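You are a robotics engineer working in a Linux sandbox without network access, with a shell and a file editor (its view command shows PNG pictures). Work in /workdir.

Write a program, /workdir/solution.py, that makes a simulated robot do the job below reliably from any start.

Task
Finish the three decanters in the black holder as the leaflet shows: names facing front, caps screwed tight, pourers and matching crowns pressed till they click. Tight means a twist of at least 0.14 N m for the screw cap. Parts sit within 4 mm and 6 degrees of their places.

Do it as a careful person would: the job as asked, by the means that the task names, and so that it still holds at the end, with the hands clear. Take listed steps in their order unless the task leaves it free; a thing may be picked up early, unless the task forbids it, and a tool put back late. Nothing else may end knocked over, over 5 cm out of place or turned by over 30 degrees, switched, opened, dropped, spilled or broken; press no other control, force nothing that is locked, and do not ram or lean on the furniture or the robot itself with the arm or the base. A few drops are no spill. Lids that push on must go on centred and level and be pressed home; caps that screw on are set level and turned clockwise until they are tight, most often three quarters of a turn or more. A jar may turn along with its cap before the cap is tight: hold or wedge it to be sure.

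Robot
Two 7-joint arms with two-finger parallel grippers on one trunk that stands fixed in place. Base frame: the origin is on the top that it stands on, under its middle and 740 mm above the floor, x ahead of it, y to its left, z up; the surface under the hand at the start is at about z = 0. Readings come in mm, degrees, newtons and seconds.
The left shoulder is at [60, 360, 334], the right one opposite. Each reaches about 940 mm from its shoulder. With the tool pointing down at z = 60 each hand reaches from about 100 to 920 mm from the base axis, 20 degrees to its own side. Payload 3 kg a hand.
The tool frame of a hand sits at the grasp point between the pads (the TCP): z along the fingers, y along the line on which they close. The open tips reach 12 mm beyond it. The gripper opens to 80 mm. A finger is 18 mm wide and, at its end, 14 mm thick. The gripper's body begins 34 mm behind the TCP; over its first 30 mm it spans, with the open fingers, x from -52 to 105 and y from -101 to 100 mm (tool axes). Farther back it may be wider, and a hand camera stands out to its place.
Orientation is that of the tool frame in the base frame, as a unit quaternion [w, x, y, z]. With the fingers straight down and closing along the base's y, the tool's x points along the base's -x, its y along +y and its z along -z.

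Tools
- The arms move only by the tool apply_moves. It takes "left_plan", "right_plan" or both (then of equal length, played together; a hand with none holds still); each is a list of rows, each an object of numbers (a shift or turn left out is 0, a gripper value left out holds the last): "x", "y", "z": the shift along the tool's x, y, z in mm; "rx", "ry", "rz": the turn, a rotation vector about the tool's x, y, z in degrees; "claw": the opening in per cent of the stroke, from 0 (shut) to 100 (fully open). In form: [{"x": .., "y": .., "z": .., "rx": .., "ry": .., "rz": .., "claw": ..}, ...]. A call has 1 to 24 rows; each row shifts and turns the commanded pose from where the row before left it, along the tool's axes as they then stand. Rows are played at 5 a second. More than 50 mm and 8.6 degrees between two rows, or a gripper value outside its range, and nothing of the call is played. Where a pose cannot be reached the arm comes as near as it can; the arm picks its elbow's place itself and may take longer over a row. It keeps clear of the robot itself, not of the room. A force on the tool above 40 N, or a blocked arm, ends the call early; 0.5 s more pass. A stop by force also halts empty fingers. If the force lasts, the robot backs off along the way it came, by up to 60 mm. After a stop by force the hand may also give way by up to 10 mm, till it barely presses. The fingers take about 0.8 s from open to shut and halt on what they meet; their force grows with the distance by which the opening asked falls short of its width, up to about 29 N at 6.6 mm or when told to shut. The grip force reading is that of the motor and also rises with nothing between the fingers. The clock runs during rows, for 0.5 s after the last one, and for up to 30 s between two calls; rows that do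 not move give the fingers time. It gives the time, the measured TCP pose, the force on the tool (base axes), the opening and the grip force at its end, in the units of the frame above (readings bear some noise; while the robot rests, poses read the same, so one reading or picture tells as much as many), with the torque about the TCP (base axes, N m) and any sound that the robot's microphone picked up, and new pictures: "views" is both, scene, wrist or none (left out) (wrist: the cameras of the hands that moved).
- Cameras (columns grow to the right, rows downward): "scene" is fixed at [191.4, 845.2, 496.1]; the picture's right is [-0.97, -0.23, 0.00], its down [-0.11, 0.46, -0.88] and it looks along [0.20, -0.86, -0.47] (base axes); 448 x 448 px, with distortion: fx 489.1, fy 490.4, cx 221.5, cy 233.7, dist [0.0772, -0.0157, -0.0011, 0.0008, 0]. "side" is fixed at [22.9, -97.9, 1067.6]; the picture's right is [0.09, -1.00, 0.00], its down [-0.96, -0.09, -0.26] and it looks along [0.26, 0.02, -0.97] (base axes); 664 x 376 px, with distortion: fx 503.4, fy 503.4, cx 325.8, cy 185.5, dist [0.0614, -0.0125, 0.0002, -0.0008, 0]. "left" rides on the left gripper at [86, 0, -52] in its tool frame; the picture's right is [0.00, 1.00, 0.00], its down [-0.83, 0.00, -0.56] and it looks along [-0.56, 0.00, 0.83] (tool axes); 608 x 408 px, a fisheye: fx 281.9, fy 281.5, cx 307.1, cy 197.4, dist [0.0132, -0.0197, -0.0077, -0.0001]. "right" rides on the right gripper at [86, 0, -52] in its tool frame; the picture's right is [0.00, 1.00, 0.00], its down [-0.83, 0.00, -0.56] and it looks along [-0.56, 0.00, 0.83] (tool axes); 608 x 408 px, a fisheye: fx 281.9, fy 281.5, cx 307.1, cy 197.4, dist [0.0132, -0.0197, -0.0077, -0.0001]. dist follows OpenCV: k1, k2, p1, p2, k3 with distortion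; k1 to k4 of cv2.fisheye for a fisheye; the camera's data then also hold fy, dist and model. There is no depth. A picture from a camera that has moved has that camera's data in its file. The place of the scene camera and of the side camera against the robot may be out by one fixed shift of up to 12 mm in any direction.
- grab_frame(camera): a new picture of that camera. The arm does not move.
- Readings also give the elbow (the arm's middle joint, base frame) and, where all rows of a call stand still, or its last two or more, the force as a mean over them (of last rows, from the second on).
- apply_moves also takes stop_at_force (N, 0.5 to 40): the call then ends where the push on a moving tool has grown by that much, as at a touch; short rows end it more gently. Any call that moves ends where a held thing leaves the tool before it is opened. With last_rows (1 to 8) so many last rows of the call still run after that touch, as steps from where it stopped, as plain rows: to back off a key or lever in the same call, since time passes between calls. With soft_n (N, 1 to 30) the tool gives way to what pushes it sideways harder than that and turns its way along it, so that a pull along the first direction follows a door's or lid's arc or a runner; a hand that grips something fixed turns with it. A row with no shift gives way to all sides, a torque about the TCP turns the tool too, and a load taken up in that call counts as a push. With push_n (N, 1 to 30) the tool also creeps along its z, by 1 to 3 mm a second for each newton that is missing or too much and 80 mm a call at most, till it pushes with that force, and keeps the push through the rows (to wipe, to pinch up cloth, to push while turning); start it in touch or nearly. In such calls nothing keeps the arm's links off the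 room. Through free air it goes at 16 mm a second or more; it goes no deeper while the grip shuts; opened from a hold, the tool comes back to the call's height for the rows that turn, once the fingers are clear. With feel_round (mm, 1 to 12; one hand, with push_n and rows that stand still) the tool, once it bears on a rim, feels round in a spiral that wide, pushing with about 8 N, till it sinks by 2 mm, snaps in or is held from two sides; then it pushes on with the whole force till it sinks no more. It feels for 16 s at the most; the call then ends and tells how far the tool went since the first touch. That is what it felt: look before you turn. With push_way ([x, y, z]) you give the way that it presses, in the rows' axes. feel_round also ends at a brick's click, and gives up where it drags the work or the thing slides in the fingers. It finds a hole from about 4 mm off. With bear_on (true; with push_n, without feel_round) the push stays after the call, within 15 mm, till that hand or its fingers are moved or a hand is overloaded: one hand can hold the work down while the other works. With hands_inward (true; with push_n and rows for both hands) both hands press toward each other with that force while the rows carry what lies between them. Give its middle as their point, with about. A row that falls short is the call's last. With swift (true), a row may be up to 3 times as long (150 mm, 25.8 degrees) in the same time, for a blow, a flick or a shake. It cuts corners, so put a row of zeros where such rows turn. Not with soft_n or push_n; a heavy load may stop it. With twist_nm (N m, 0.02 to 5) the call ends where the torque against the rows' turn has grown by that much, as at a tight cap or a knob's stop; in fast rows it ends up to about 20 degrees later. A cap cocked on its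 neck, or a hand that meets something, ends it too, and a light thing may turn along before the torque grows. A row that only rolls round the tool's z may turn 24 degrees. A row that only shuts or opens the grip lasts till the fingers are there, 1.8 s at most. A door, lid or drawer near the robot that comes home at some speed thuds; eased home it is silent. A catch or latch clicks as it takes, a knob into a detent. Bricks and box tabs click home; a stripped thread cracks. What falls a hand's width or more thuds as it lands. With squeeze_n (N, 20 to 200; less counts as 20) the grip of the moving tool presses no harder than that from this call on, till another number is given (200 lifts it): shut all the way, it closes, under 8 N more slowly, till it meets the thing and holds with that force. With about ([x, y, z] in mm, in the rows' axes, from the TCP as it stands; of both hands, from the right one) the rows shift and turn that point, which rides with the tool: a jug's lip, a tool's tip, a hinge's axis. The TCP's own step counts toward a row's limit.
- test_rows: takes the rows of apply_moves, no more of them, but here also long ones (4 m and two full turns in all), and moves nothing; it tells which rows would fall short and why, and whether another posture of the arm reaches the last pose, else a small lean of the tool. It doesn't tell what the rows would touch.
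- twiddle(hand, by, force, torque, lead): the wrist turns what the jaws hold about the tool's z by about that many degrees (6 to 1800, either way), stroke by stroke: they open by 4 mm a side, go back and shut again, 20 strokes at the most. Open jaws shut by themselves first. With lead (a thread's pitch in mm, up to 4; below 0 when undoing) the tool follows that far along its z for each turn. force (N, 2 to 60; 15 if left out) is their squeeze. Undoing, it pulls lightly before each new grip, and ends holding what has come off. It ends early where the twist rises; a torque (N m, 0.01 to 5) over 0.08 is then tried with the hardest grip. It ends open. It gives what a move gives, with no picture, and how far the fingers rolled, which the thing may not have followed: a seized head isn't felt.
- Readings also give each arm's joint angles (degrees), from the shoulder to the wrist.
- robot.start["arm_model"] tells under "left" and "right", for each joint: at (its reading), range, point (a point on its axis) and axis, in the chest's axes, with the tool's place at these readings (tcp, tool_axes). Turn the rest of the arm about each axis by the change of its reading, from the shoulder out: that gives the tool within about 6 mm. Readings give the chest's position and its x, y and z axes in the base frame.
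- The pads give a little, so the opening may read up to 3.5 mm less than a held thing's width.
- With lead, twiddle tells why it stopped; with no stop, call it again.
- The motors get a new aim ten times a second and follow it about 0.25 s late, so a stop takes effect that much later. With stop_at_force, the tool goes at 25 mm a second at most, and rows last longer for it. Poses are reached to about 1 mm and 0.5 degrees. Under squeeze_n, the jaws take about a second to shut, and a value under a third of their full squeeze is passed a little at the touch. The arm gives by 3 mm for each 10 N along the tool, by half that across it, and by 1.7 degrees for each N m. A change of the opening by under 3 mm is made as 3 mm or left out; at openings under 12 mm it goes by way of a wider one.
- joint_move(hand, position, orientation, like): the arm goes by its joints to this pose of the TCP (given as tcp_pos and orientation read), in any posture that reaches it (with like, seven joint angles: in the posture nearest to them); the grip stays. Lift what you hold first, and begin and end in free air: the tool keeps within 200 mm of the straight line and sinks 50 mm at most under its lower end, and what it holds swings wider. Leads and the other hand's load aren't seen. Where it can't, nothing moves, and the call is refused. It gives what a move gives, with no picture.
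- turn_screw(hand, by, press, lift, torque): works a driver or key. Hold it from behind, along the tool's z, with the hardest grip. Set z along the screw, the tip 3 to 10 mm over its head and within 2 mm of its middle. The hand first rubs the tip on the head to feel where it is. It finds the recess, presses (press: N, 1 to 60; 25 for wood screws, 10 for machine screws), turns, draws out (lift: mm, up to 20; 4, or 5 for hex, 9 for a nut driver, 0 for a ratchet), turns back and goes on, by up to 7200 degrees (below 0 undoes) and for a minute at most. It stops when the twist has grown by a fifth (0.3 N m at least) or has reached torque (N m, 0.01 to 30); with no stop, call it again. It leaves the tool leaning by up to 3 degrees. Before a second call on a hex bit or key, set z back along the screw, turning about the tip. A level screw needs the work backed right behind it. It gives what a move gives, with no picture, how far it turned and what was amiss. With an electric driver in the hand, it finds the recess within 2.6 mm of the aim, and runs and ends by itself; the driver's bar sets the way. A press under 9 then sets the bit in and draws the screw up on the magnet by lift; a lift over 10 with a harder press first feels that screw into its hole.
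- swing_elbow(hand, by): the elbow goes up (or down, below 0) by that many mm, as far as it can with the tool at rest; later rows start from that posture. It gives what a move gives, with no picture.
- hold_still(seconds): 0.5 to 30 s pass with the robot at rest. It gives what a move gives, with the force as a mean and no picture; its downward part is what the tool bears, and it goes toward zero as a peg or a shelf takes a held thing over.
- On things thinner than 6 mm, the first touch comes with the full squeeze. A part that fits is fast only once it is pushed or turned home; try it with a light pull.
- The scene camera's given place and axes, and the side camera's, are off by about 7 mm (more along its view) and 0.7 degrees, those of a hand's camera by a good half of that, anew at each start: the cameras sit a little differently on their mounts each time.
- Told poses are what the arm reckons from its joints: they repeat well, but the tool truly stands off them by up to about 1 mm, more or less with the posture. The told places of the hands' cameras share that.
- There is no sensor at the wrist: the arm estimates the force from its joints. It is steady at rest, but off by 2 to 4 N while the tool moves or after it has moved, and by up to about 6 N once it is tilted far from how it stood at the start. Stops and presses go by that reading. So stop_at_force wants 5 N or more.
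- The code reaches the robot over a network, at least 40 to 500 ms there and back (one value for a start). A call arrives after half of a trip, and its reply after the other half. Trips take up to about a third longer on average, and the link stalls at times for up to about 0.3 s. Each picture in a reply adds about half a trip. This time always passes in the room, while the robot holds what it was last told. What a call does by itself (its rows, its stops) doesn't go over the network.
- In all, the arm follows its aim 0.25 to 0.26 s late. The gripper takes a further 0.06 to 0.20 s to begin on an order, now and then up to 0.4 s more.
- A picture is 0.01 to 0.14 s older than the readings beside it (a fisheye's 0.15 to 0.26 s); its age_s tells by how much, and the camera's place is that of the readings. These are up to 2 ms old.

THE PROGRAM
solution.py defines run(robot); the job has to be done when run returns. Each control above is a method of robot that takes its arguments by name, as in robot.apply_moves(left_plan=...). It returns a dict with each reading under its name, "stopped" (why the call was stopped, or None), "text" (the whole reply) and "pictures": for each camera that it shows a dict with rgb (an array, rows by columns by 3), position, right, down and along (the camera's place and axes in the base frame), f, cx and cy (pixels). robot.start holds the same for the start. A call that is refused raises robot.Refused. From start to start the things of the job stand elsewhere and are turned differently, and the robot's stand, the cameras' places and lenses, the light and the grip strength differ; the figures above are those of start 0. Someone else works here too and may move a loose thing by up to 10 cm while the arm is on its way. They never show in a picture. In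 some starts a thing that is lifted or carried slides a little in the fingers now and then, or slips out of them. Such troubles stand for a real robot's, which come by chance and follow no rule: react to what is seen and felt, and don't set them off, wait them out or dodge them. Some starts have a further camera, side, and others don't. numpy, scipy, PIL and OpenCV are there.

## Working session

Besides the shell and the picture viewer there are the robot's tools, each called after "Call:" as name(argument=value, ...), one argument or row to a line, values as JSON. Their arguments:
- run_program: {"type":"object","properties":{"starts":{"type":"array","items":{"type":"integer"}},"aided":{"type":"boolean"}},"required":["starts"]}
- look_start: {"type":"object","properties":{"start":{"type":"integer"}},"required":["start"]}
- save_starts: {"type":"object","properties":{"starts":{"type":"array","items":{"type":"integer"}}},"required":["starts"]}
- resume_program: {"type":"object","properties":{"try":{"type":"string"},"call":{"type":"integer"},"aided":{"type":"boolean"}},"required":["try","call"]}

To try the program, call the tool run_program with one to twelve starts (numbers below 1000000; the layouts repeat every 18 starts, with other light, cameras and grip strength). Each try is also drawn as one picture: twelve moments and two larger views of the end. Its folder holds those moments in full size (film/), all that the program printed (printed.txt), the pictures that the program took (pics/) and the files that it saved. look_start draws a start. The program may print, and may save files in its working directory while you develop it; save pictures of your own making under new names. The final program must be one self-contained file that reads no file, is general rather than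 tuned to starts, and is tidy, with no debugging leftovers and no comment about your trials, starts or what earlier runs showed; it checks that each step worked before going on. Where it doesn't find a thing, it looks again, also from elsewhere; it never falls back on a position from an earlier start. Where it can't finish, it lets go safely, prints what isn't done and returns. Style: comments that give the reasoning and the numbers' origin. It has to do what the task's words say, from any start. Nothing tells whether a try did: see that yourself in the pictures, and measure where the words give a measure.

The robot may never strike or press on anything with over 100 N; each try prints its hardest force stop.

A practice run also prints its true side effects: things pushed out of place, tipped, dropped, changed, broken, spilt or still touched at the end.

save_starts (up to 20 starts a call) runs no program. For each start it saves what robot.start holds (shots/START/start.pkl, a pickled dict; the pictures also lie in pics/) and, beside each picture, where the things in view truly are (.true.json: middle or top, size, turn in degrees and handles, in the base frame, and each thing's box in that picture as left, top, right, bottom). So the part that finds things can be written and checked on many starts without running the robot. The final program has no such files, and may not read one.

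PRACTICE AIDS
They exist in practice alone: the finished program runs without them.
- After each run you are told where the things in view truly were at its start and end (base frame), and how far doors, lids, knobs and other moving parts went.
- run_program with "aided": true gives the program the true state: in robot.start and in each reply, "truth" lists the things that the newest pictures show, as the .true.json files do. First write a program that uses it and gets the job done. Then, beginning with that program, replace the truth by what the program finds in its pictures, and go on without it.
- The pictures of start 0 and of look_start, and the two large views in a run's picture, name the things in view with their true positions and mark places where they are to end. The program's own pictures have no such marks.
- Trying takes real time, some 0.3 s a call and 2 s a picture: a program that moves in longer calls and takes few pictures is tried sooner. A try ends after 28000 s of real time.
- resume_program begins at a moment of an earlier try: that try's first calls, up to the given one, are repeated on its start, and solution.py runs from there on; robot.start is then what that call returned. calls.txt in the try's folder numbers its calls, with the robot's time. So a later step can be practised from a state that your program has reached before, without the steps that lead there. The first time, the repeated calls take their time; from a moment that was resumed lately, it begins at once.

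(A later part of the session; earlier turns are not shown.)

```bash
cd /workdir; cat src/c_vision.py; cat src/z_debug.py; cat build.py
```

```text
# -------------------------------------------------------------------- vision

# How strongly a pixel has each colour. The channels are scaled so that the table is (1, 1, 1).
TONES = {
    'red': lambda r, g, b: np.minimum(r - g, r + b - 2 * g) / 2,
    'green': lambda r, g, b: g - np.maximum(r, b),
    'blue': lambda r, g, b: (b - np.maximum(r, g)) / 2,
    'gold': lambda r, g, b: np.minimum(r, g) - b + np.clip(g - 1.3, 0, 0.4),   # it may glare
    'wood': lambda r, g, b: r - b,
    'pale': lambda r, g, b: b - (r + g) / 2,
    'black': lambda r, g, b: 1 - (r + g + b) / 3,
}
# A pixel counts as having a colour if its tone passes this share of its brightness.
SHARES = {'red': 0.15, 'green': 0.2, 'blue': 0.15, 'gold': 0.25, 'wood': 0.3, 'pale': 0.05, 'black': 1.0}


class View:
    """One picture from a hand's fisheye camera."""

    def __init__(self, picture, arm):
        self.arm, self.tool, self.raw = arm, arm.pose, picture['rgb']
        self.told = frame(picture['position'], np.c_[picture['right'], picture['down'], picture['along']])
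        self.focal = np.array([picture['f'], picture['fy']])
        self.centre = np.array([picture['cx'], picture['cy']])
        self.angles = np.linspace(0, 1.25, 500)
        self.radii = self.angles * np.polyval([*picture['dist'][3::-1], 1], self.angles ** 2)
        self.tones = {}

        # The picture ends at a circle, and the hand's fingers and body hide a part of it.
        rows, columns = self.raw.shape[:2]
        pixels = np.mgrid[1:columns:3, 1:rows:3].T
        rays = self.rays(pixels.reshape(-1, 2))
        hand = Thing('hand', pose=arm.pose, pieces=[box(*b) for b in HAND_BOXES[:1] + finger_boxes(arm.width)])
        free = np.isinf(hand.crossed(self.eye, self.eye + rays, 1.5)).all(0) & (rays @ self.told[:3, 2] > 0.53)
        self.free = cv2.resize(free.reshape(pixels.shape[:2]).astype(np.uint8), (columns, rows),
                               interpolation=cv2.INTER_NEAREST) > 0
        self.free[:3] = self.free[-3:] = self.free[:, :3] = self.free[:, -3:] = False

        # Exposure and colour cast vary: most of what lies below the hand is table.
        below = self.raw[1::3, 1::3].reshape(-1, 3)[free & (rays[:, 2] < -0.6)].astype(np.float32) + 1
        light = below.mean(1)
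        table = below[(light > 0.6 * np.percentile(light, 75)) & (below.min(1) > 0.5 * below.max(1))]
        self.white = np.median(table / table.mean(1, keepdims=True), axis=0) * np.median(table.mean(1))

    @property
    def camera(self):
        return self.told @ self.arm.mount

    @property
    def eye(self):
        return self.camera[:3, 3]

    def project(self, points, camera=None):
        local = carried(inverse(self.camera if camera is None else camera), points)
        across = np.hypot(local[..., 0], local[..., 1]) + 1e-9
        radius = np.interp(np.arctan2(across, local[..., 2]), self.angles, self.radii)
        return self.centre + self.focal * local[..., :2] * (radius / across)[..., None]

    def rays(self, pixels):
        flat = (pixels - self.centre) / self.focal
        angle = np.interp(np.linalg.norm(flat, axis=-1), self.radii, self.angles)[..., None]
        return np.concatenate([unit(flat) * np.sin(angle), np.cos(angle)], -1) @ self.camera[:3, :3].T

    def tone(self, colour):
        """The colour's strength in each pixel, and whether it is enough to count."""
        if colour not in self.tones:
            rgb = cv2.GaussianBlur(self.raw / self.white.astype(np.float32), (0, 0), 0.6)
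            tone = TONES[colour](*np.moveaxis(rgb, 2, 0))
            self.tones[colour] = tone, tone > SHARES[colour] * np.clip(rgb.mean(2), 0.3, 1.0)
        return self.tones[colour]

    @staticmethod
    def sample(image, pixels, smooth=0):
        return ndimage.map_coordinates(image, [pixels[..., 1], pixels[..., 0]], order=smooth, mode='nearest')

    def shows(self, points, others=()):
        """Which points are in the picture and hidden neither by the hand nor by other things."""
        seen = self.sample(self.free, self.project(points))
        for thing in others:
            towards = thing.middle - self.eye
            if (np.linalg.norm(np.cross(unit(points - self.eye), towards), axis=1) < thing.size + 3).any():
                seen &= (thing.crossed(self.eye, points, 1.5) > 1).all(0)
        return seen

    def outline(self, thing, others=()):
        """Visible points on a thing's outline, their pixels, and the outward normals there."""
        ahead = unit(thing.middle - self.eye)
        right = unit(np.cross(ahead, [0.31, 0.57, 0.76]))   # any direction off the line of sight
        axes = np.array([right, np.cross(ahead, right), ahead])
        points, tangents = [], []
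        for index, piece in enumerate(thing.pieces[:TRACED.get(thing.kind)]):
            corners = carried(thing.pose, piece)
            local = (corners - self.eye) @ axes.T
            flat = (local[:, :2] / np.maximum(local[:, 2:], 1) * self.focal).astype(np.float32)
            loop = cv2.convexHull(flat, returnPoints=False)[:, 0]
            loop = np.r_[loop, loop[0]]
            run = np.r_[0, np.cumsum(np.linalg.norm(np.diff(flat[loop], axis=0), axis=1))]
            marks = np.linspace(0, run[-1], int(np.clip(run[-1] / 3, 24, 200)), endpoint=False)
            on = np.stack([np.interp(marks, run, corners[loop, k]) for k in range(3)], 1)
            along = np.diff(corners[loop], axis=0)[np.searchsorted(run, marks, 'right') - 1]
            clear = np.isinf(np.delete(thing.crossed(self.eye, on, 0.7), index, axis=0)).all(0)
            points.append(on[clear])
            tangents.append(unit(along[clear]))
        points, tangents = np.vstack(points), np.vstack(tangents)
        seen = self.shows(points, others)
        pixels = self.project(points[seen])
        along = unit(self.project(points[seen] + 0.1 * tangents[seen]) - pixels)
        return points[seen], pixels, np.c_[along[:, 1], -along[:, 0]]

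    def edges(self, thing, others, reach):
        """Where the thing really ends, within `reach` pixels of its expected outline.

        The cameras smear colour over a few pixels but keep brightness sharp. So the colour has
        to fade across an edge, and the step in brightness then places it. Returns outline
        points, edge pixels, normals and weights.
        """
        points, pixels, normals = self.outline(thing, others)
        steps = np.arange(-reach - 3, reach + 3.1, 0.5)
        line = pixels[:, None] + steps[:, None] * normals[:, None]
        sideways = np.c_[-normals[:, 1], normals[:, 0]][:, None]
        tone, dark = (np.mean([self.sample(self.tone(colour)[0], line + k * sideways, 1) for k in (-1, 0, 1)], 0)
                      for colour in (thing.colour, 'black'))
        fall, contrast = (ndimage.gaussian_filter1d(profile, 1.0, axis=1, order=1)[:, 5:-5]
                          for profile in (-tone, dark))
        fades = np.clip(np.minimum(tone[:, :-10], tone[:, :-10] - tone[:, 10:]) / 0.1, 0, 1)
        strength = np.abs(contrast) + np.maximum(fall, 0)
        trust = strength * fades * self.sample(self.free, line[:, 10:]) * np.exp(-0.3 * (steps[5:-5] / reach) ** 2)
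        peaks = (strength[:, 1:-1] >= strength[:, :-2]) & (strength[:, 1:-1] > strength[:, 2:])
        best = np.argmax(trust[:, 1:-1] * peaks, axis=1) + 1
        each = np.arange(len(best))
        before, peak, after = (strength[each, best + k] for k in (-1, 0, 1))
        offset = steps[best + 5] + 0.25 * (before - after) / np.minimum(before - 2 * peak + after, -1e-6)
        weight = np.clip(trust[each, best] / 0.06, 0, 1) * peaks[each, best - 1]
        good = weight > 0.15
        return points[good], (pixels + offset[:, None] * normals)[good], normals[good], weight[good]


# Only a decanter's body is coloured; its neck is clear glass.
TRACED = {'decanter': 1}


def fit(thing, views, sway, others=(), reaches=(6, 3, 2), mounts=()):
    """Move a thing until its outline lies on the edges in the views.

    `sway` says how far it may plausibly be off, along and about its own axes (0: not at all).
    The camera mounts of the arms in `mounts` are adjusted along with it. Returns the number
    of edge points that agree with the result to within a pixel.
    """
    start, mounted = thing.pose, [arm.mount for arm in mounts]
    scale = np.r_[sway, [6, 6, 6, 1, 1, 1] * len(mounts), 0.15].astype(float)
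    state, loose = np.zeros(len(scale)), np.flatnonzero(scale)

    def apply(values):
        thing.pose = start @ nudge(values[:6])
        for k, arm in enumerate(mounts):
            arm.mount = mounted[k] @ nudge(values[6 * k + 6:6 * k + 12])

    def misses(values):
        apply(values)
        return np.concatenate([((view.project(carried(thing.pose, points)) - pixels) * normals).sum(1)
                               for view, points, pixels, normals in found]) - values[-1]

    for reach in reaches:
        found, trust = [], []
        for view in views:
            points, pixels, normals, weight = view.edges(thing, others, reach)
            found.append((view, carried(inverse(thing.pose), points), pixels, normals))
            trust.append(weight)
        miss = misses(state)
        slopes = np.stack([(misses(state + 0.02 * np.eye(len(state))[k]) - miss) / 0.02 for k in loose], 1)
        step = np.zeros(len(loose))
        for spread in np.geomspace(reach, max(0.4, reach / 6), 6):   # ever less heed for stray edges
            weight = np.concatenate(trust) / (1 + ((miss + slopes @ step) / spread) ** 2)
            step = -np.linalg.solve(slopes.T * weight @ slopes + np.diag(scale[loose] ** -2),
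                                    slopes.T @ (weight * miss) + state[loose] / scale[loose] ** 2)
        state[loose] += step
        miss = misses(state)
    thing.miss = miss; thing.bias = state[-1]  #DBG
    thing.found = found  #DBG
    return int((np.abs(miss) < 1).sum())


# The table as a map with 4 mm cells, over all that the arms reach.
MAP = np.stack(np.meshgrid(np.arange(-40, 700, 4.0), np.arange(-640, 660, 4.0), indexing='ij'), -1)


def find_slab(views, colour, height, inner, outer, yaws):
    """The best pose for a coloured rectangle on the table, and how well it matches (up to 1).

    `inner` and `outer` are (x from, x to, half width): the colour is in the first and
    not in the rest of the second.
    """
    points = np.dstack([MAP, np.full(MAP.shape[:2], height)])
    votes, counts = 0.0, 1e-3
    for view in views:
        pixels = view.project(points)
        seen = view.sample(view.free, pixels)
        votes, counts = votes + (view.sample(view.tone(colour)[1], pixels) & seen), counts + seen
    share = (votes / counts).astype(np.float32)
    cells = np.stack(np.meshgrid(*[np.arange(-260, 261, 4.0)] * 2, indexing='ij'), -1)
    best = (-1, None)
    for yaw in yaws:
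        x, y = np.moveaxis(cells @ spin(Z, yaw)[:2, :2], 2, 0)
        within, around = ((x > a) & (x < b) & (np.abs(y) < half) for a, b, half in (inner, outer))
        around &= ~within
        match = cv2.filter2D(share, -1, within / within.sum() - around / around.sum(),
                             borderType=cv2.BORDER_REPLICATE)
        if match.max() > best[0]:
            best = (match.max(), frame([*MAP.reshape(-1, 2)[match.argmax()], 0], spin(Z, yaw)))
    return best[1], float(best[0])


def likeness(thing, views, others=()):
    """How well the thing's colour fills its outline and stops there: 1 at best, None if unseen."""
    scores, weights = [], []
    for view in views:
        points, pixels, normals = view.outline(thing, others)
        middle, range_ = view.project(thing.middle), np.linalg.norm(thing.middle - view.eye)
        if len(points) < 10 or np.linalg.norm(normals.mean(0)) > 0.7:   # only one side shows
            continue
        has = view.tone(thing.colour)[1]
        inward = (0.17,) if thing.kind == 'collar' else (0.17, 0.4)     # a collar is a ring
        inside = np.mean([view.sample(has, pixels + (middle - pixels) * f) for f in inward])
        outside = view.sample(has, pixels + normals * (2 + 3 * view.focal[0] / range_)).mean()
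        scores.append(inside - outside)
        weights.append(len(points) / range_)
    return float(np.average(scores, weights=weights)) if scores else None


def blob_spots(thing, views):
    """Places on the table where a patch of the thing's colour and about its size was seen."""
    spots = []
    height = thing.middle[2]
    for view in views:
        mask = (view.tone(thing.colour)[1] & view.free).astype(np.uint8)
        _, _, stats, centres = cv2.connectedComponentsWithStats(mask)
        for area, ray in zip(stats[1:, cv2.CC_STAT_AREA], view.rays(centres[1:])):
            range_ = (height - view.eye[2]) / min(ray[2], -1e-3)
            spot = (view.eye + range_ * ray)[:2]
            share = area / (np.pi * (thing.size * view.focal[0] / range_) ** 2)
            if 0.12 < share < 1.5 and (spot > MAP[0, 0]).all() and (spot < MAP[-1, -1]).all():
                spots.append(spot)
    groups = []
    for spot in spots:
        group = next((g for g in groups if np.linalg.norm(g[0] - spot) < 0.4 * thing.size), None)
        if group is None:
            groups.append([spot])
        else:
            group.append(spot)
    return [np.median(group, axis=0) for group in groups]


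def search(kind, colour, views, others):
    """Free-standing things of a kind in the views, as (likeness, thing), the best first."""
    square = kind == 'decanter'
    found = []
    for spot in blob_spots(Thing(kind, colour), views):
        thing = Thing(kind, colour, frame([*spot, 0]))
        if clearance(thing.middle[None], 0, others) < 4 or (likeness(thing, views, others) or 0) < 0.1:
            continue
        tries = []
        for yaw in (0, 30, 60) if square else (0,):
            thing = Thing(kind, colour, frame([*spot, 0], spin(Z, yaw)))
            agreeing = fit(thing, views, (15, 15, 0, 0, 0, 20 * square), others, (14, 8, 4, 2))
            tries.append((agreeing, thing))
        thing = max(tries, key=lambda pair: pair[0])[1]
        found.append((likeness(thing, views, others) or 0, thing))
    return sorted(found, key=lambda pair: -pair[0])


def name_evidence(decanter, views, others):
    """Above 0 if the name is on the decanter's x faces, below 0 if on its y faces; 1 is ample.

    The name runs in gold down the middle of two opposite faces. From 39 to 55 mm above the
    foot the other two are plain. The strips beside the name show the bare glass for comparison.
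    """
    evidence = 0.0
    for view, quarter in itertools.product(views, range(4)):
        face = decanter.pose @ frame(turn=spin(Z, 90 * quarter))
        strips = [carried(face, box([26], across, np.arange(39, 56, 2)))
                  for across in (np.arange(-7, 8, 2), (-18, -16, 16, 18))]
        sight = view.eye - strips[0].mean(0)
        facing = unit(sight) @ face[:3, 0]
        if facing < 0.25 or not view.shows(np.vstack(strips), others).all():
            continue
        tone, has = view.tone(decanter.colour)
        middle, bare = (view.project(strip) for strip in strips)
        if view.sample(has, bare).mean() > 0.8:
            kept = view.sample(tone, middle, 1).mean() / view.sample(tone, bare, 1).mean()
            named = np.clip((0.77 - kept) / 0.2, -1, 1)
            decanter.log = getattr(decanter, 'log', []) + [(quarter, round(float(kept), 2), round(float(facing), 2))]  #DBG
            evidence += named * (-1) ** quarter * facing * 400 / max(np.linalg.norm(sight), 250)
    return evidence




import pickle, time as _time
_T = dict(n=0, t0=_time.time(), truth=None, f=None, calls=0)
_NM = {'decanter': '%s decanter', 'crown': '%s crown', 'cap': 'screw cap', 'collar': 'neck collar', 'pourer': 'pourer'}
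def _w(s):
    if _T['f'] is None: _T['f'] = open('log.txt', 'w')
    _T['f'].write(s + '\n'); _T['f'].flush()
def dbg(msg, part=None):
    if part is not None:
        msg += f' | at {part.middle.round(1).tolist()}'
        if part.kind == 'decanter': msg += f' yaw {turn_vector(part.pose[:3, :3])[2]:.1f}'
        T = _T['truth']
        if T:
            T = T.get('things', T) if isinstance(T, dict) else T
            c = [t for t in T if t['name'] == _NM[part.kind].replace('%s', part.colour)]
            if c:
                t = min(c, key=lambda t: np.linalg.norm(np.array(t['centre']) - part.middle))
                msg += f' true {t["centre"]} yaw {t["yaw"]} tilt {t["tilt"]}'
    _w(msg)
def trace_call(arm, control, arguments, reply):
    _T['calls'] += 1
    if reply.get('truth'): _T['truth'] = reply['truth']
    plan = arguments.get(arm.side + '_plan')
    d = ''
    if plan: d = f'{len(plan)}x' + str({k: round(v, 1) for k, v in plan[0].items() if abs(v) > .05 or k == 'claw'}).replace("'", '').replace(' ', '')
    opt = {k: v for k, v in arguments.items() if not k.endswith('_plan') and k not in ('hand', 'position', 'orientation', 'like', 'seconds')}
    ex = {k[:34]: str(v)[:160] for k, v in reply.items() if not k.startswith(('left_', 'right_', 'chest', 'stop', 'head')) and 'joints allow' not in k and k not in ('text', 'pictures', 'truth', 'time')}
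    if 'like' in arguments and np.abs(arm.joints - arguments['like']).max() > 4: ex['LIKE'] = np.round(arguments['like']).tolist()
    if control != 'hold_still':
        _w(f'   . #{_T["calls"]} {reply["time"]:.0f} {arm.side[0]} {control[:5]} {d} {opt or ""} at {arm.pose[:3, 3].round(1).tolist()} j {arm.joints.round().astype(int).tolist()} F {arm.force.tolist()} w {arm.width} {(reply.get("stopped") or "")[:160]} {ex or ""}')
def trace_view(arm, reply):
    _T['n'] += 1; _T['calls'] += 1; _T['truth'] = reply.get('truth')
    pickle.dump(dict(pic=reply['pictures'][arm.side], side=arm.side, pose=arm.pose, width=arm.width, joints=arm.joints, mount=arm.mount, truth=reply.get('truth'),
                     held=arm.held and (arm.held.kind, arm.held.colour), hold=arm.hold,
                     things=[(t.kind, t.colour, t.pose) for t in _T['room'].things() if t.kind in SHAPES]), open(f'v{_T["n"]:03d}.pkl', 'wb'))
    _w(f'   . view {_T["n"]} real {_time.time() - _T["t0"]:.0f} s')
_init = Room.__init__
def _init2(self, robot):
    _init(self, robot); _T['room'] = self
Room.__init__ = _init2
import glob,sys
final='final' in sys.argv
out=''
for f in sorted(glob.glob('/workdir/src/*.py')):
    if final and 'z_debug' in f: continue
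    out+=''.join(l for l in open(f) if not (final and l.rstrip().endswith('#DBG')))
compile(out,'solution.py','exec')
open('/workdir/solution.py','w').write(out.rstrip('\n')+'\n'); print(len(out.splitlines()),'lines')
```

```bash
cd /workdir; cat src/d_room.py
```

```text
# ---------------------------------------------------------------------- room

COLOURS = ('red', 'blue', 'green')   # the leaflet's order of the decanters, from left to right
NEEDED = ([(kind, colour) for kind in ('decanter', 'crown') for colour in COLOURS]
          + 3 * [('collar', 'gold'), ('cap', 'gold')])
LIKELY = 0.5    # a part scores 0.7 or more in likeness, other patches of colour 0.4 at most
MARGIN = 18     # kept all round the arm on its way
SAFE_HEIGHT = 410   # with the TCP this high the hand passes over everything, the leaflet too


class Room:
    """Where everything is, how to get an arm past it, and how to look for what is missing."""

    def __init__(self, robot):
        self.arms = [Arm(robot, side) for side in ('left', 'right')]
        self.table = fixture((-300, 1000), (-1000, 1000), (-50, 0))
        self.mast = Thing('mast', pieces=[box((-60, 88), (-30, 30), (0, 105)), lathe((55, 0), (55, 60)),
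                                          lathe((32, 0), (32, 1100))])
        self.walls = []
        self.unknown = [fixture((220, 800), (-700, 700), (0, 290))]   # not yet looked at
        self.holder = self.rack = self.leaflet = None
        self.loose = []
        self.stacks = {colour: [] for colour in COLOURS}   # what stands in each pocket

    def things(self, but=None):
        """All that may be in the way of a hand or of a look."""
        mounted = [part for stack in self.stacks.values() for part in stack]
        every = [self.holder, self.rack, self.leaflet, self.mast, *self.loose, *mounted]
        every += [thing for arm in self.arms for thing in (arm.base, arm.held)]
        return [thing for thing in every if thing and thing is not but]

    # ---- moving

    def obstacles(self, arm, but=None):
        """The other arm counts as resting, since it is sent there before this one moves."""
        things = [thing for thing in self.things(but) if thing is not arm.held]
        return things + self.walls + self.unknown + [self.table] + [other.resting for other in self.arms if other is not arm]

    @staticmethod
    def link_gap(arm, joints, things):
        """The balls round the links are generous by about 10 mm."""
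        return 10 + clearance(*arm.chain.links(joints), [thing for thing in things if thing is not arm.base])

    @staticmethod
    def legs(arm, start, end, hold):
        """Cut a move into legs short enough for joint_move to go directly, the load kept upright."""
        count = int(np.ceil((np.abs(end - start) / [45, 45, 45, 45, 45, 45, 95]).max()))
        way = list(np.linspace(start, end, max(count, 1) + 1))
        for k in range(1, count if hold is not None else 0):
            tool = arm.chain.forward(way[k])[0]
            load = tool @ hold
            if tilt(load) > 5:
                tool[:3, :3] = spin(unit(np.cross(load[:3, 2], Z)), tilt(load)) @ tool[:3, :3]
                level = arm.chain.easiest(tool, way[k])
                way[k] = way[k] if level is None else level
        return way

    def route(self, arm, start, goal, load=None, hold=None):
        """A short, low and clear way between two postures, as a list of postures; or None.

        If the direct way is blocked, it leads through poses over its ends and in between. The
        shortest chain of these is checked, and links that fail are struck out one by one.
        """
        things = self.obstacles(arm, load)
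        points = [HAND_SKIN, finger_skin(STEPS[load.kind].width if load else 80)]
        if load:
            points += [carried(hold, skin(*np.c_[piece.min(0), piece.max(0)], step=13)) for piece in load.pieces]
        points = np.vstack(points)

        def gap(joints):
            tool = arm.chain.forward(joints)[0]
            return tool, clearance(carried(tool, points), 0, things, self.link_gap(arm, joints, things))

        def clear(joints):
            tool, room = gap(joints)   # over its two ends a way can't be roomier than they are
            return room >= min(MARGIN, *(0.7 * least - 1 + 0.2 * apart(tool, end) for end, least in ends))

        @lru_cache(maxsize=None)
        def link(i, j):
            way = self.legs(arm, nodes[i], nodes[j], hold)
            checks = np.vstack([np.linspace(a, b, int(np.abs((b - a) / [2, 2, 3, 2, 4, 4, 8]).max()) + 2)[1:]
                                for a, b in zip(way, way[1:])])
            return way[1:] if all(clear(joints) for first in (2, 0, 3, 1) for joints in checks[first::4]) else None

        nodes, ends = [start, goal], [gap(start), gap(goal)]
        if link(0, 1):
            return link(0, 1)
        for joints, (tool, _), (far, _) in zip((start, goal), ends, ends[::-1]):
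            poses = [raised(tool, up) for up in (35, 70, 110, 150, 200, 270)]
            for share, height in itertools.product((0.25, 0.55), (130, 200, 250, 300, 350, SAFE_HEIGHT)):
                x, y = tool[:2, 3] + share * (far - tool)[:2, 3]
                poses.append(frame((max(x, 200 + 180 * share), y, height), tool[:3, :3]))
            postures = [arm.chain.easiest(pose, joints) for pose in poses]
            nodes += [posture for posture in postures if posture is not None and clear(posture)]
        heights = np.array([arm.chain.forward(joints)[0][2, 3] for joints in nodes])
        lengths = np.linalg.norm((np.array(nodes)[:, None] - nodes) * [1, 1, 1, 1, 0.5, 0.5, 0.3], axis=2)
        lengths = 10 + lengths * (1 + (heights[:, None] + heights) / 600)
        while True:
            before = dijkstra(lengths, indices=0, return_predecessors=True)[1]
            if before[1] < 0:
                return None
            chain = [1]
            while chain[0] != 0:
                chain.insert(0, before[chain[0]])
            blocked = next((pair for pair in zip(chain, chain[1:]) if not link(*pair)), None)
            if blocked is None:
                return [joints for pair in zip(chain, chain[1:]) for joints in link(*pair)]
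            lengths[blocked] = lengths[blocked[::-1]] = np.inf

    def travel(self, arm, goal):
        for mover, posture in [(other, other.rest) for other in self.arms if other is not arm] + [(arm, goal)]:
            if np.abs(mover.joints - posture).max() < 2:
                continue
            way = self.route(mover, mover.joints, posture, mover.held, mover.hold if mover.held else None)
            if way is None:
                raise Setback(f'the {mover.side} arm has no clear way')
            for joints in way:
                if not mover.swing(joints):
                    raise Setback(f'the {mover.side} arm was stopped on its way: {mover.stopped}')

    # ---- looking

    def look_from(self, pose, arms):
        """A list with the view from a tool pose; it is empty if no arm gets there with ease."""
        options = [(arm, arm.chain.easiest(pose)) for arm in arms if not arm.held]
        options = [(arm.chain.strain(joints)[0], arm, joints) for arm, joints in options if joints is not None]
        for strain, arm, joints in sorted(options, key=lambda option: option[0]):
            things, hand = self.obstacles(arm), carried(pose, np.vstack([HAND_SKIN, finger_skin(80)]))
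            room = clearance(hand, 0, things, self.link_gap(arm, joints, things))
            if strain < 6 and room > MARGIN and self.route(arm, arm.joints, joints):
                self.travel(arm, joints)
                return [arm.look()]
        return []

    def look_round(self, spot, headings, height=270):
        """Views of a place on the table; the camera's axis is 34 degrees off the tool's."""
        views = []
        for heading in headings:
            at = np.r_[spot[:2], height] - (0.67 * (height + 52) - 86) * spin(Z, heading)[:, 0]
            views += self.look_from(frame(at, tool_turn(heading)), self.arms)
        return views

    def find_fixture(self, kind, colour, views, height, inner, outer, yaws):
        """The holder, rack or leaflet, by its colour and footprint; they match by 0.5 or more."""
        for spot in ((300, 0), (300, -300), (500, 0), (300, 300), None):
            pose, match = find_slab(views, colour, height, inner, outer, yaws)
            if match > 0.35:
                return Thing(kind, colour, pose)
            if spot:
                views += self.look_round(spot, (0, 90, -90), SAFE_HEIGHT)
        raise Setback(f'the {kind} is not to be seen')

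    def survey(self):
        """Find everything, and calibrate both hand cameras on the holder."""
        for arm in self.arms:
            arm.glide(raised(arm.aim, max(SAFE_HEIGHT - arm.aim[2, 3], 1)))
        views = []
        for arm in self.arms:   # three views from above cover each arm's half of the table
            for x, y, lean in ((400, 330, -25), (330, 170, -30), (330, 0, 0)):
                views += self.look_from(frame((x, y * arm.outward, SAFE_HEIGHT), tool_turn(0, lean)), [arm])
        self.holder = self.find_fixture('holder', 'black', views, 15, (-42, 42, 184), (-70, 70, 212), range(-90, 90, 3))
        self.leaflet = self.find_fixture('leaflet', 'pale', views, 0, (0, 40, 210), (-40, 40, 250), range(-30, 31, 2))
        # The holder is screwed to the bench, 455 mm from the wall behind and 600 from the right one.
        self.walls = [fixture(xs, ys, (0, 1500), self.holder.pose)
                      for xs, ys in (((455, 500), (-900, 900)), ((-600, 500), (-650, -600)))]
        self.unknown = [fixture((100, 800), (-700, 700), (0, 140))]   # no part is taller

        # Only the last joint turns between these views, which parts the camera's error from the holder's place.
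        for arm in reversed(self.arms):
            for yaw in (30, -60, -150, -240):
                views += self.look_from(frame(self.holder.pose[:3, 3] + [15, 0, 230], tool_turn(yaw * arm.outward)), [arm])
        fit(self.holder, views, (10, 10, 0, 0, 0, 3), reaches=(12, 8, 5, 3, 2, 2), mounts=self.arms)

        self.rack = self.find_fixture('rack', 'wood', views, 14, (-22, 22, 85), (-42, 42, 105), range(-90, 90, 3))
        fit(self.rack, views, (6, 6, 0, 0, 0, 3), self.things(self.rack))
        self.loose = [Thing('pourer', 'pale', self.rack.pose @ frame((0, k * RACK_PITCH, 2))) for k in (1, 0, -1)]
        self.take_stock(views)
        self.unknown = []
        self.look_for_missing()

    def missing(self):
        missing = list(NEEDED)
        for thing in self.things():
            if (thing.kind, thing.colour) in missing:
                missing.remove((thing.kind, thing.colour))
        return missing

    def take_stock(self, views, reach=np.inf):
        """Strike out the parts that are no longer where they were, and add the missing ones seen."""
        for part in [part for part in self.loose if part.kind != 'pourer']:
            near = [view for view in views if apart(view.tool, part.pose) < reach]
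            score = likeness(part, near, self.things(part))
            if score is not None and score < LIKELY:
                dbg(f'struck out {part} {score:.2f}', part)  #DBG
                self.loose.remove(part)
        # The tall things come first, as they hide others. Collars and caps compete for the gold patches.
        for kinds in (('decanter',), ('crown',), ('cap', 'collar')):
            found = [pair for kind, colour in sorted(set(self.missing())) if kind in kinds
                     for pair in search(kind, colour, views, self.things())]
            for score, part in sorted(found, key=lambda pair: -pair[0]):
                if (score > LIKELY and (part.kind, part.colour) in self.missing()
                        and clearance(part.middle[None], 0, self.things()) > 5):
                    self.loose.append(part)
                    if part.kind == 'decanter':
                        self.read_name(part, views)
                    dbg(f'found {part} {score:.2f}', part)  #DBG

    def read_name(self, decanter, views):
        """Add to what is known of the name's faces, and turn the pose so that they are its x faces."""
        evidence = decanter.named + name_evidence(decanter, views, self.things(decanter))
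        if evidence < 0:
            decanter.pose = decanter.pose @ frame(turn=spin(Z, 90))
        decanter.named = abs(evidence)

    def look_for_missing(self, *near):
        """Look round the given places, then all over the table, till nothing is missing."""
        for spot in (*near, *itertools.product((380, 180), (0, -170, 170, -380, 380))):
            if not self.missing():
                return
            self.take_stock(self.look_round(spot, (0, 120, 240)), reach=450)
```

```bash
cd /workdir; cat src/e_job.py
```

```text
# ----------------------------------------------------------------------- job

# For each kind of part, in the leaflet's order: the TCP's height over its foot, the width read
# when it is gripped there, the opening that passes it, the height at which its foot would meet
# the rim of its seat, and its foot's height when it is home. Heights were felt with the hand.
Step = namedtuple('Step', 'grip width opening rim home')
STEPS = {
    'decanter': Step(124, 23.4, 56, 31, 8),
    'collar': Step(14, 40.2, 62, 144, 114),
    'pourer': Step(27, 22.4, 42, 144, 132),
    'cap': Step(28, 32.2, 52, 159, 128),
    'crown': Step(34, 40.6, 60, 163, 126),
}
HOVER = 65      # this far above its grip the hand sees a part whole, with the tips clear of it
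OVER_RIM = 24   # a part is brought this far over its seat's rim before the last look
TOUCH = 6       # the force reading wanders by up to 4 N
TWIST = 0.25    # N m; 0.14 is asked for, the rest covers the error of the reading
THREAD = 3      # the cap's pitch
TRIES = 6


class Job:
    def __init__(self, robot):
        self.room = Room(robot)

    # ---- planning

    def pocket(self, colour):
        """The pose of a decanter in its pocket; its x faces, with the name, look to front and back."""
        return self.room.holder.pose @ frame((0, POCKET_PITCH * (1 - COLOURS.index(colour)), STEPS['decanter'].home))

    def seat(self, colour, height):
        """An upright pose on the axis of a colour's decanter, or of its empty pocket."""
        stack = self.room.stacks[colour]
        at = carried(stack[0].pose, 130 * Z) if stack else self.pocket(colour)[:3, 3]
        return frame((at[0], at[1], height), self.pocket(colour)[:3, :3])

    @staticmethod
    def grip_pose(part, yaw, lean):
        """The tool on a standing part; a leaning hand stays higher by the dip of its tips' corner."""
        dip = TIP * (np.cos(np.radians(lean)) - 1) + 9 * abs(np.sin(np.radians(lean)))
        return frame(carried(part.pose, (STEPS[part.kind].grip + dip) * Z), tool_turn(yaw, lean))

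    def approach(self, arm, kind, hold, colour):
        """The easiest way to hold a part over its seat: (strain, postures, the part's last yaw).

        A decanter can go in two ways round. Round parts go on in any turn, and two postures a
        quarter turn apart are chosen, for two looks at the decanter.
        """
        over = self.seat(colour, STEPS[kind].rim + OVER_RIM)
        yaws = (0, 180) if kind == 'decanter' else range(0, 360, 30)
        postures = {yaw: arm.chain.easiest(over @ frame(turn=spin(Z, yaw)) @ inverse(hold)) for yaw in yaws}
        options = []
        for yaw, turn in itertools.product(yaws, (0,) if kind == 'decanter' else (90, -90)):
            first, last = postures[(yaw + turn) % 360], postures[yaw]
            if first is not None and last is not None and np.abs(first - last).max() < 120:
                strain = arm.chain.strain([first, last]).mean() + ((last[6] - arm.chain.range[6].mean()) / 200) ** 2
                options.append((strain, [first, last] if turn else [last], yaw))
        return min(options, key=lambda option: option[0], default=(np.inf, None, None))

    def choose_grip(self, part, colour):
        """The arm, yaw and lean that leave most room round a part and strain the joints least.

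        Each choice runs up its cost in stages, the quick ones first, and only the cheapest
        so far is taken further. The first to get through is the best.
        """
        room = self.room
        fingers = finger_skin(STEPS[part.kind].opening)
        fingers = fingers[fingers[:, 2] < TIP - 5]   # the very tips come close to the table by design
        obstacles = {arm: room.obstacles(arm, part) for arm in room.arms}
        near = room.things(part) + room.walls + [room.table]

        def crowding(gap, ample):
            return 3 * max(1 - gap / ample, 0) ** 2 + 12 * max(1 - gap / 8, 0) ** 2 if gap > 2 else np.inf

        @lru_cache(maxsize=None)
        def hand_cost(yaw, lean):
            tool = self.grip_pose(part, yaw, lean)
            return (crowding(clearance(carried(tool, HAND_SKIN), 0, near), 25)
                    + crowding(clearance(carried(tool, fingers), 0, near), 10))

        @lru_cache(maxsize=None)
        def seating(arm, yaw, lean):
            hold = inverse(self.grip_pose(part, yaw, lean)) @ part.pose
            return self.approach(arm, part.kind, hold, colour)

        def stages(arm, yaw, lean):
            yield (lean / 18) ** 2 + 0.3 * (np.abs(arm.joints - arm.rest).max() < 2)
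            yield hand_cost(yaw, lean)
            tool = self.grip_pose(part, yaw, lean)
            joints = arm.chain.easiest(tool)
            yield np.inf if joints is None else arm.chain.strain(joints)[0]
            above = arm.chain.easiest(raised(tool, HOVER), joints)
            yield np.inf if above is None else crowding(min(
                clearance(carried(raised(tool, HOVER), HAND_SKIN), 0, obstacles[arm]),
                *(room.link_gap(arm, posture, obstacles[arm]) for posture in (joints, above))), 35)
            strain, postures, _ = seating(arm, yaw if part.kind == 'decanter' else 0, lean)
            yield strain
            hold = inverse(tool) @ part.pose
            if not (room.route(arm, above, postures[0], part, hold) and room.route(arm, arm.joints, above)):
                yield np.inf
            self.last = (round(float(cost), 2), round(clearance(carried(tool, HAND_SKIN), 0, near)), round(room.link_gap(arm, joints, obstacles[arm])), joints.round().astype(int).tolist())  #DBG
            return arm, yaw, lean, above

        choices = itertools.product(room.arms, range(0, 360, 5), range(-40, 41, 5))
        queue = [(0.0, index, stages(*choice)) for index, choice in enumerate(choices)]
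        while queue[0][0] < np.inf:
            cost, index, choice = queue[0]
            try:
                heapq.heapreplace(queue, (cost + next(choice), index, choice))
            except StopIteration as through:
                return through.value
        raise Setback(f'no hand gets at the {part}')

    # ---- picking up

    @staticmethod
    def come_down(arm, goal, point, heights):
        """Stop at some heights over a goal, each time taking out what the last stop was off by.

        Friction leaves the joints up to 2 mm short, by an amount that stays the same while they
        keep their direction. `point` (tool axes) is the one that has to be right.
        """
        lag = np.zeros(3)
        for height in heights:
            if not arm.glide(frame(height * Z - lag) @ goal, step=20, stop_at_force=TOUCH + 3):
                raise Setback('the hand met something on its way down')
            lag = carried(arm.pose, point) - carried(arm.aim, point)
        dbg(f'came down: off {(carried(arm.pose, point) - carried(goal, point) - height * Z).round(2)}')  #DBG

    def next_part(self, kind, colour):
        """A loose part for this step; of like parts the leftmost."""
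        for _ in range(2):
            parts = [part for part in self.room.loose if part.kind == kind and part.colour not in set(COLOURS) - {colour}]
            if parts:
                return max(parts, key=lambda part: part.pose[1, 3])
            self.room.look_for_missing()
        raise Setback(f'no {kind} is to be seen')

    def pick(self, part, colour):
        """Take a part and lift it; returns the arm that holds it."""
        room, step = self.room, STEPS[part.kind]
        if part.kind == 'decanter' and part.named < 1:
            room.read_name(part, room.look_round(part.pose[:3, 3], (0, 90, 180, 270)))
        arm, yaw, lean, above = self.choose_grip(part, colour)
        dbg(f'pick {part} {arm.side} yaw {yaw} lean {lean} {self.last}', part)  #DBG
        room.travel(arm, above)
        arm.jaws(step.opening)

        # Someone may have moved it, or a neighbour, while the arm was on its way.
        view, before, known = arm.look(), part.pose, list(room.loose)
        room.take_stock([view], reach=160)
        if room.loose != known:
            room.look_for_missing(before[:3, 3])
            raise Setback(f'something has been moved near the {part}')
        if part.kind == 'pourer':
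            slot = inverse(room.rack.pose) @ part.pose
            fit(room.rack, [view], (2, 2, 0, 0, 0, 0.5), room.things(room.rack))
            part.pose = room.rack.pose @ slot
        else:
            fit(part, [view], (3, 3, 0, 0, 0, 2 * (part.kind == 'decanter')), room.things(part), (10, 5, 3, 2))
        dbg(f'refit by {(part.pose - before)[:2, 3].round(1)}', part)  #DBG

        self.come_down(arm, self.grip_pose(part, yaw, lean), np.zeros(3), (30, 12, 0))
        arm.jaws(0)
        if abs(arm.width - step.width) > 2.5:
            raise Setback(f'the fingers closed on {arm.width} mm, which is not the {part}')
        room.loose.remove(part)
        arm.held, arm.hold = part, inverse(arm.pose) @ part.pose
        arm.hold[1, 3] -= carried(arm.hold, step.grip * Z)[1]   # the fingers have centred it
        if not arm.glide(raised(arm.aim, 22), step=8) or not arm.glide(raised(arm.aim, 25), step=25):
            raise Setback(f'the {part} did not come up')
        return arm

    # ---- putting on

    def measure_hold(self, arm, view):
        """See how the part sits between the fingers: it can slide and turn only in their plane."""
        part = arm.held
        if part.kind == 'pourer':
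            return
        closing = arm.hold[1, :3]
        quarter = np.degrees(np.arctan2(closing[1], closing[0])) - 90
        if part.kind != 'decanter':
            part.pose = part.pose @ frame(turn=spin(Z, quarter))
            sway = (2, 0.01, 1, 0, 0.5, 0)
        else:
            sway = (1, 1, 1, 0.3, 0.3, 1.5)
        before = arm.hold  #DBG
        n = fit(part, [view], sway, self.room.things(part), (10, 5, 3, 2))
        if part.kind != 'decanter':
            part.pose = part.pose @ frame(turn=spin(Z, -quarter))
        arm.hold = inverse(arm.pose) @ part.pose
        dbg(f'hold n {n} {arm.hold[:3, 3].round(2)} change {(arm.hold - before)[:3, 3].round(2)} {turn_vector(arm.hold[:3, :3] @ before[:3, :3].T).round(1)} like {likeness(part, [view], self.room.things(part))}', part)  #DBG

    def lower(self, arm, height, force=TOUCH, step=5):
        """Lower the held part's foot towards a height till it touches; returns its height then."""
        arm.glide(raised(arm.aim, height - (arm.aim @ arm.hold)[2, 3]), step=step, stop_at_force=force)
        return arm.held.pose[2, 3]

    def set_on(self, arm, colour):
        """Bring the held part over its seat and lower it till it is past the rim and rests."""
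        room, part, step = self.room, arm.held, STEPS[arm.held.kind]
        _, postures, yaw = self.approach(arm, part.kind, arm.hold, colour)
        if postures is None:
            raise Setback(f'the {arm.side} arm does not reach the {colour} pocket')
        views = []
        for joints in postures:
            room.travel(arm, joints)
            views.append(arm.look())
        self.measure_hold(arm, views[-1])
        if part.kind != 'decanter':
            # Each view tells best what lies across it; with both, the arm's own error drops out.
            decanter = room.stacks[colour][0]
            before = decanter.pose  #DBG
            n = fit(decanter, views, (1.5, 1.5, 0, 0, 0, 2), room.things(decanter))
            dbg(f'seat n {n} moved {(decanter.pose - before)[:2, 3].round(2)}', decanter)  #DBG

        goal = self.seat(colour, step.rim) @ frame(turn=spin(Z, yaw)) @ inverse(arm.hold)
        self.come_down(arm, goal, arm.hold[:3, 3], (15, 9, 4))
        arm.heard = ''
        height = self.lower(arm, step.home - 4)
        dbg(f'touched at {height:.1f} home {step.home} heard {arm.heard.strip()}', part)  #DBG
        if height > step.home + 9 and part.kind == 'pourer':
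            arm.play([{}] * 4, push_n=8, feel_round=4)
            arm.aim, height = arm.pose, part.pose[2, 3]
            dbg(f'felt round to {(part.pose - goal @ arm.hold)[:2, 3].round(1)} height {height:.1f}', part)  #DBG
        if height > step.home + 9:
            raise Setback(f'the {part} stopped {height - step.home:.0f} mm short of its place')

    def press_home(self, arm):
        """Press till the part clicks. The arm gives 3 mm for 10 N, so it aims that much deeper."""
        for force in (22, 28, 34):
            if 'snap' in arm.heard or 'click' in arm.heard:
                return
            self.lower(arm, arm.held.pose[2, 3] - 4 - 0.3 * force, force, step=2)
            arm.glide(arm.pose)
        if 'snap' not in arm.heard and 'click' not in arm.heard:
            raise Setback(f'the {arm.held} did not click')

    def screw_tight(self, arm, colour):
        """Turn the cap that rests on the thread; the square pocket keeps the decanter from turning."""
        look = -arm.pose[:3, 0]
        upright = frame(self.seat(colour, 0)[:3, 3] + Z * arm.pose[2, 3], tool_turn(np.degrees(np.arctan2(look[1], look[0]))))
        if tilt(upright @ inverse(arm.pose)) > 2 or apart(upright, arm.pose) > 0.7:
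            arm.glide(upright)
        for _ in range(3):
            arm.call('twiddle', hand=arm.side, by=1080, force=15, torque=TWIST, lead=THREAD)
            arm.aim = arm.pose
            if 'torque asked' in (arm.stopped or ''):
                break
        sunk = upright[2, 3] - arm.pose[2, 3]
        dbg(f'screwed, sunk {sunk:.1f}')  #DBG
        if 'torque asked' not in (arm.stopped or '') or sunk < THREAD:
            raise Setback('the cap did not come tight')

    def mount(self, kind, colour):
        """One step of the leaflet, for one decanter."""
        room, step = self.room, STEPS[kind]
        arm = next((arm for arm in room.arms if arm.held), None) or self.pick(self.next_part(kind, colour), colour)
        part = arm.held
        self.set_on(arm, colour)
        if kind in ('pourer', 'crown'):
            self.press_home(arm)
        arm.held = None
        arm.jaws(step.opening)
        if kind == 'cap':
            self.screw_tight(arm, colour)
        part.pose = self.seat(colour, step.home)
        room.stacks[colour].append(part)
        arm.glide(raised(arm.pose, HOVER + 10), step=20)
        view = arm.look()
        if kind == 'decanter':
            fit(part, [view], (1, 1, 0, 0, 0, 2), room.things(part))
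        dbg(f'mounted {part} like {likeness(part, [view], room.things(part))}', part)  #DBG

    def recover(self):
        """After a setback: let go of what isn't held properly, and get the hands up."""
        for arm in self.room.arms:
            if arm.held and arm.width < STEPS[arm.held.kind].width - 8:
                dbg('lost it', arm.held)  #DBG
                arm.held = None
            if not arm.held and arm.width < 40:
                arm.jaws(60)
            if arm.pose[2, 3] < 230:
                arm.glide(raised(arm.pose, 40), step=10)

    def finish(self):
        """Work through the leaflet; returns what is left undone."""
        self.room.survey()
        for kind, colour in itertools.product(STEPS, reversed(COLOURS)):
            for _ in range(TRIES):
                try:
                    self.mount(kind, colour)
                    break
                except Setback as setback:
                    print(f'{colour} {kind}: {setback}')
                    dbg(f'SETBACK {colour} {kind}: {setback}')  #DBG
                    self.recover()
            else:
                return [f'{colour} {kind}']
        return []


def run(robot):
    job = Job(robot)
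    undone = job.finish()
    print('not done: ' + ', '.join(undone) if undone else 'done')
```

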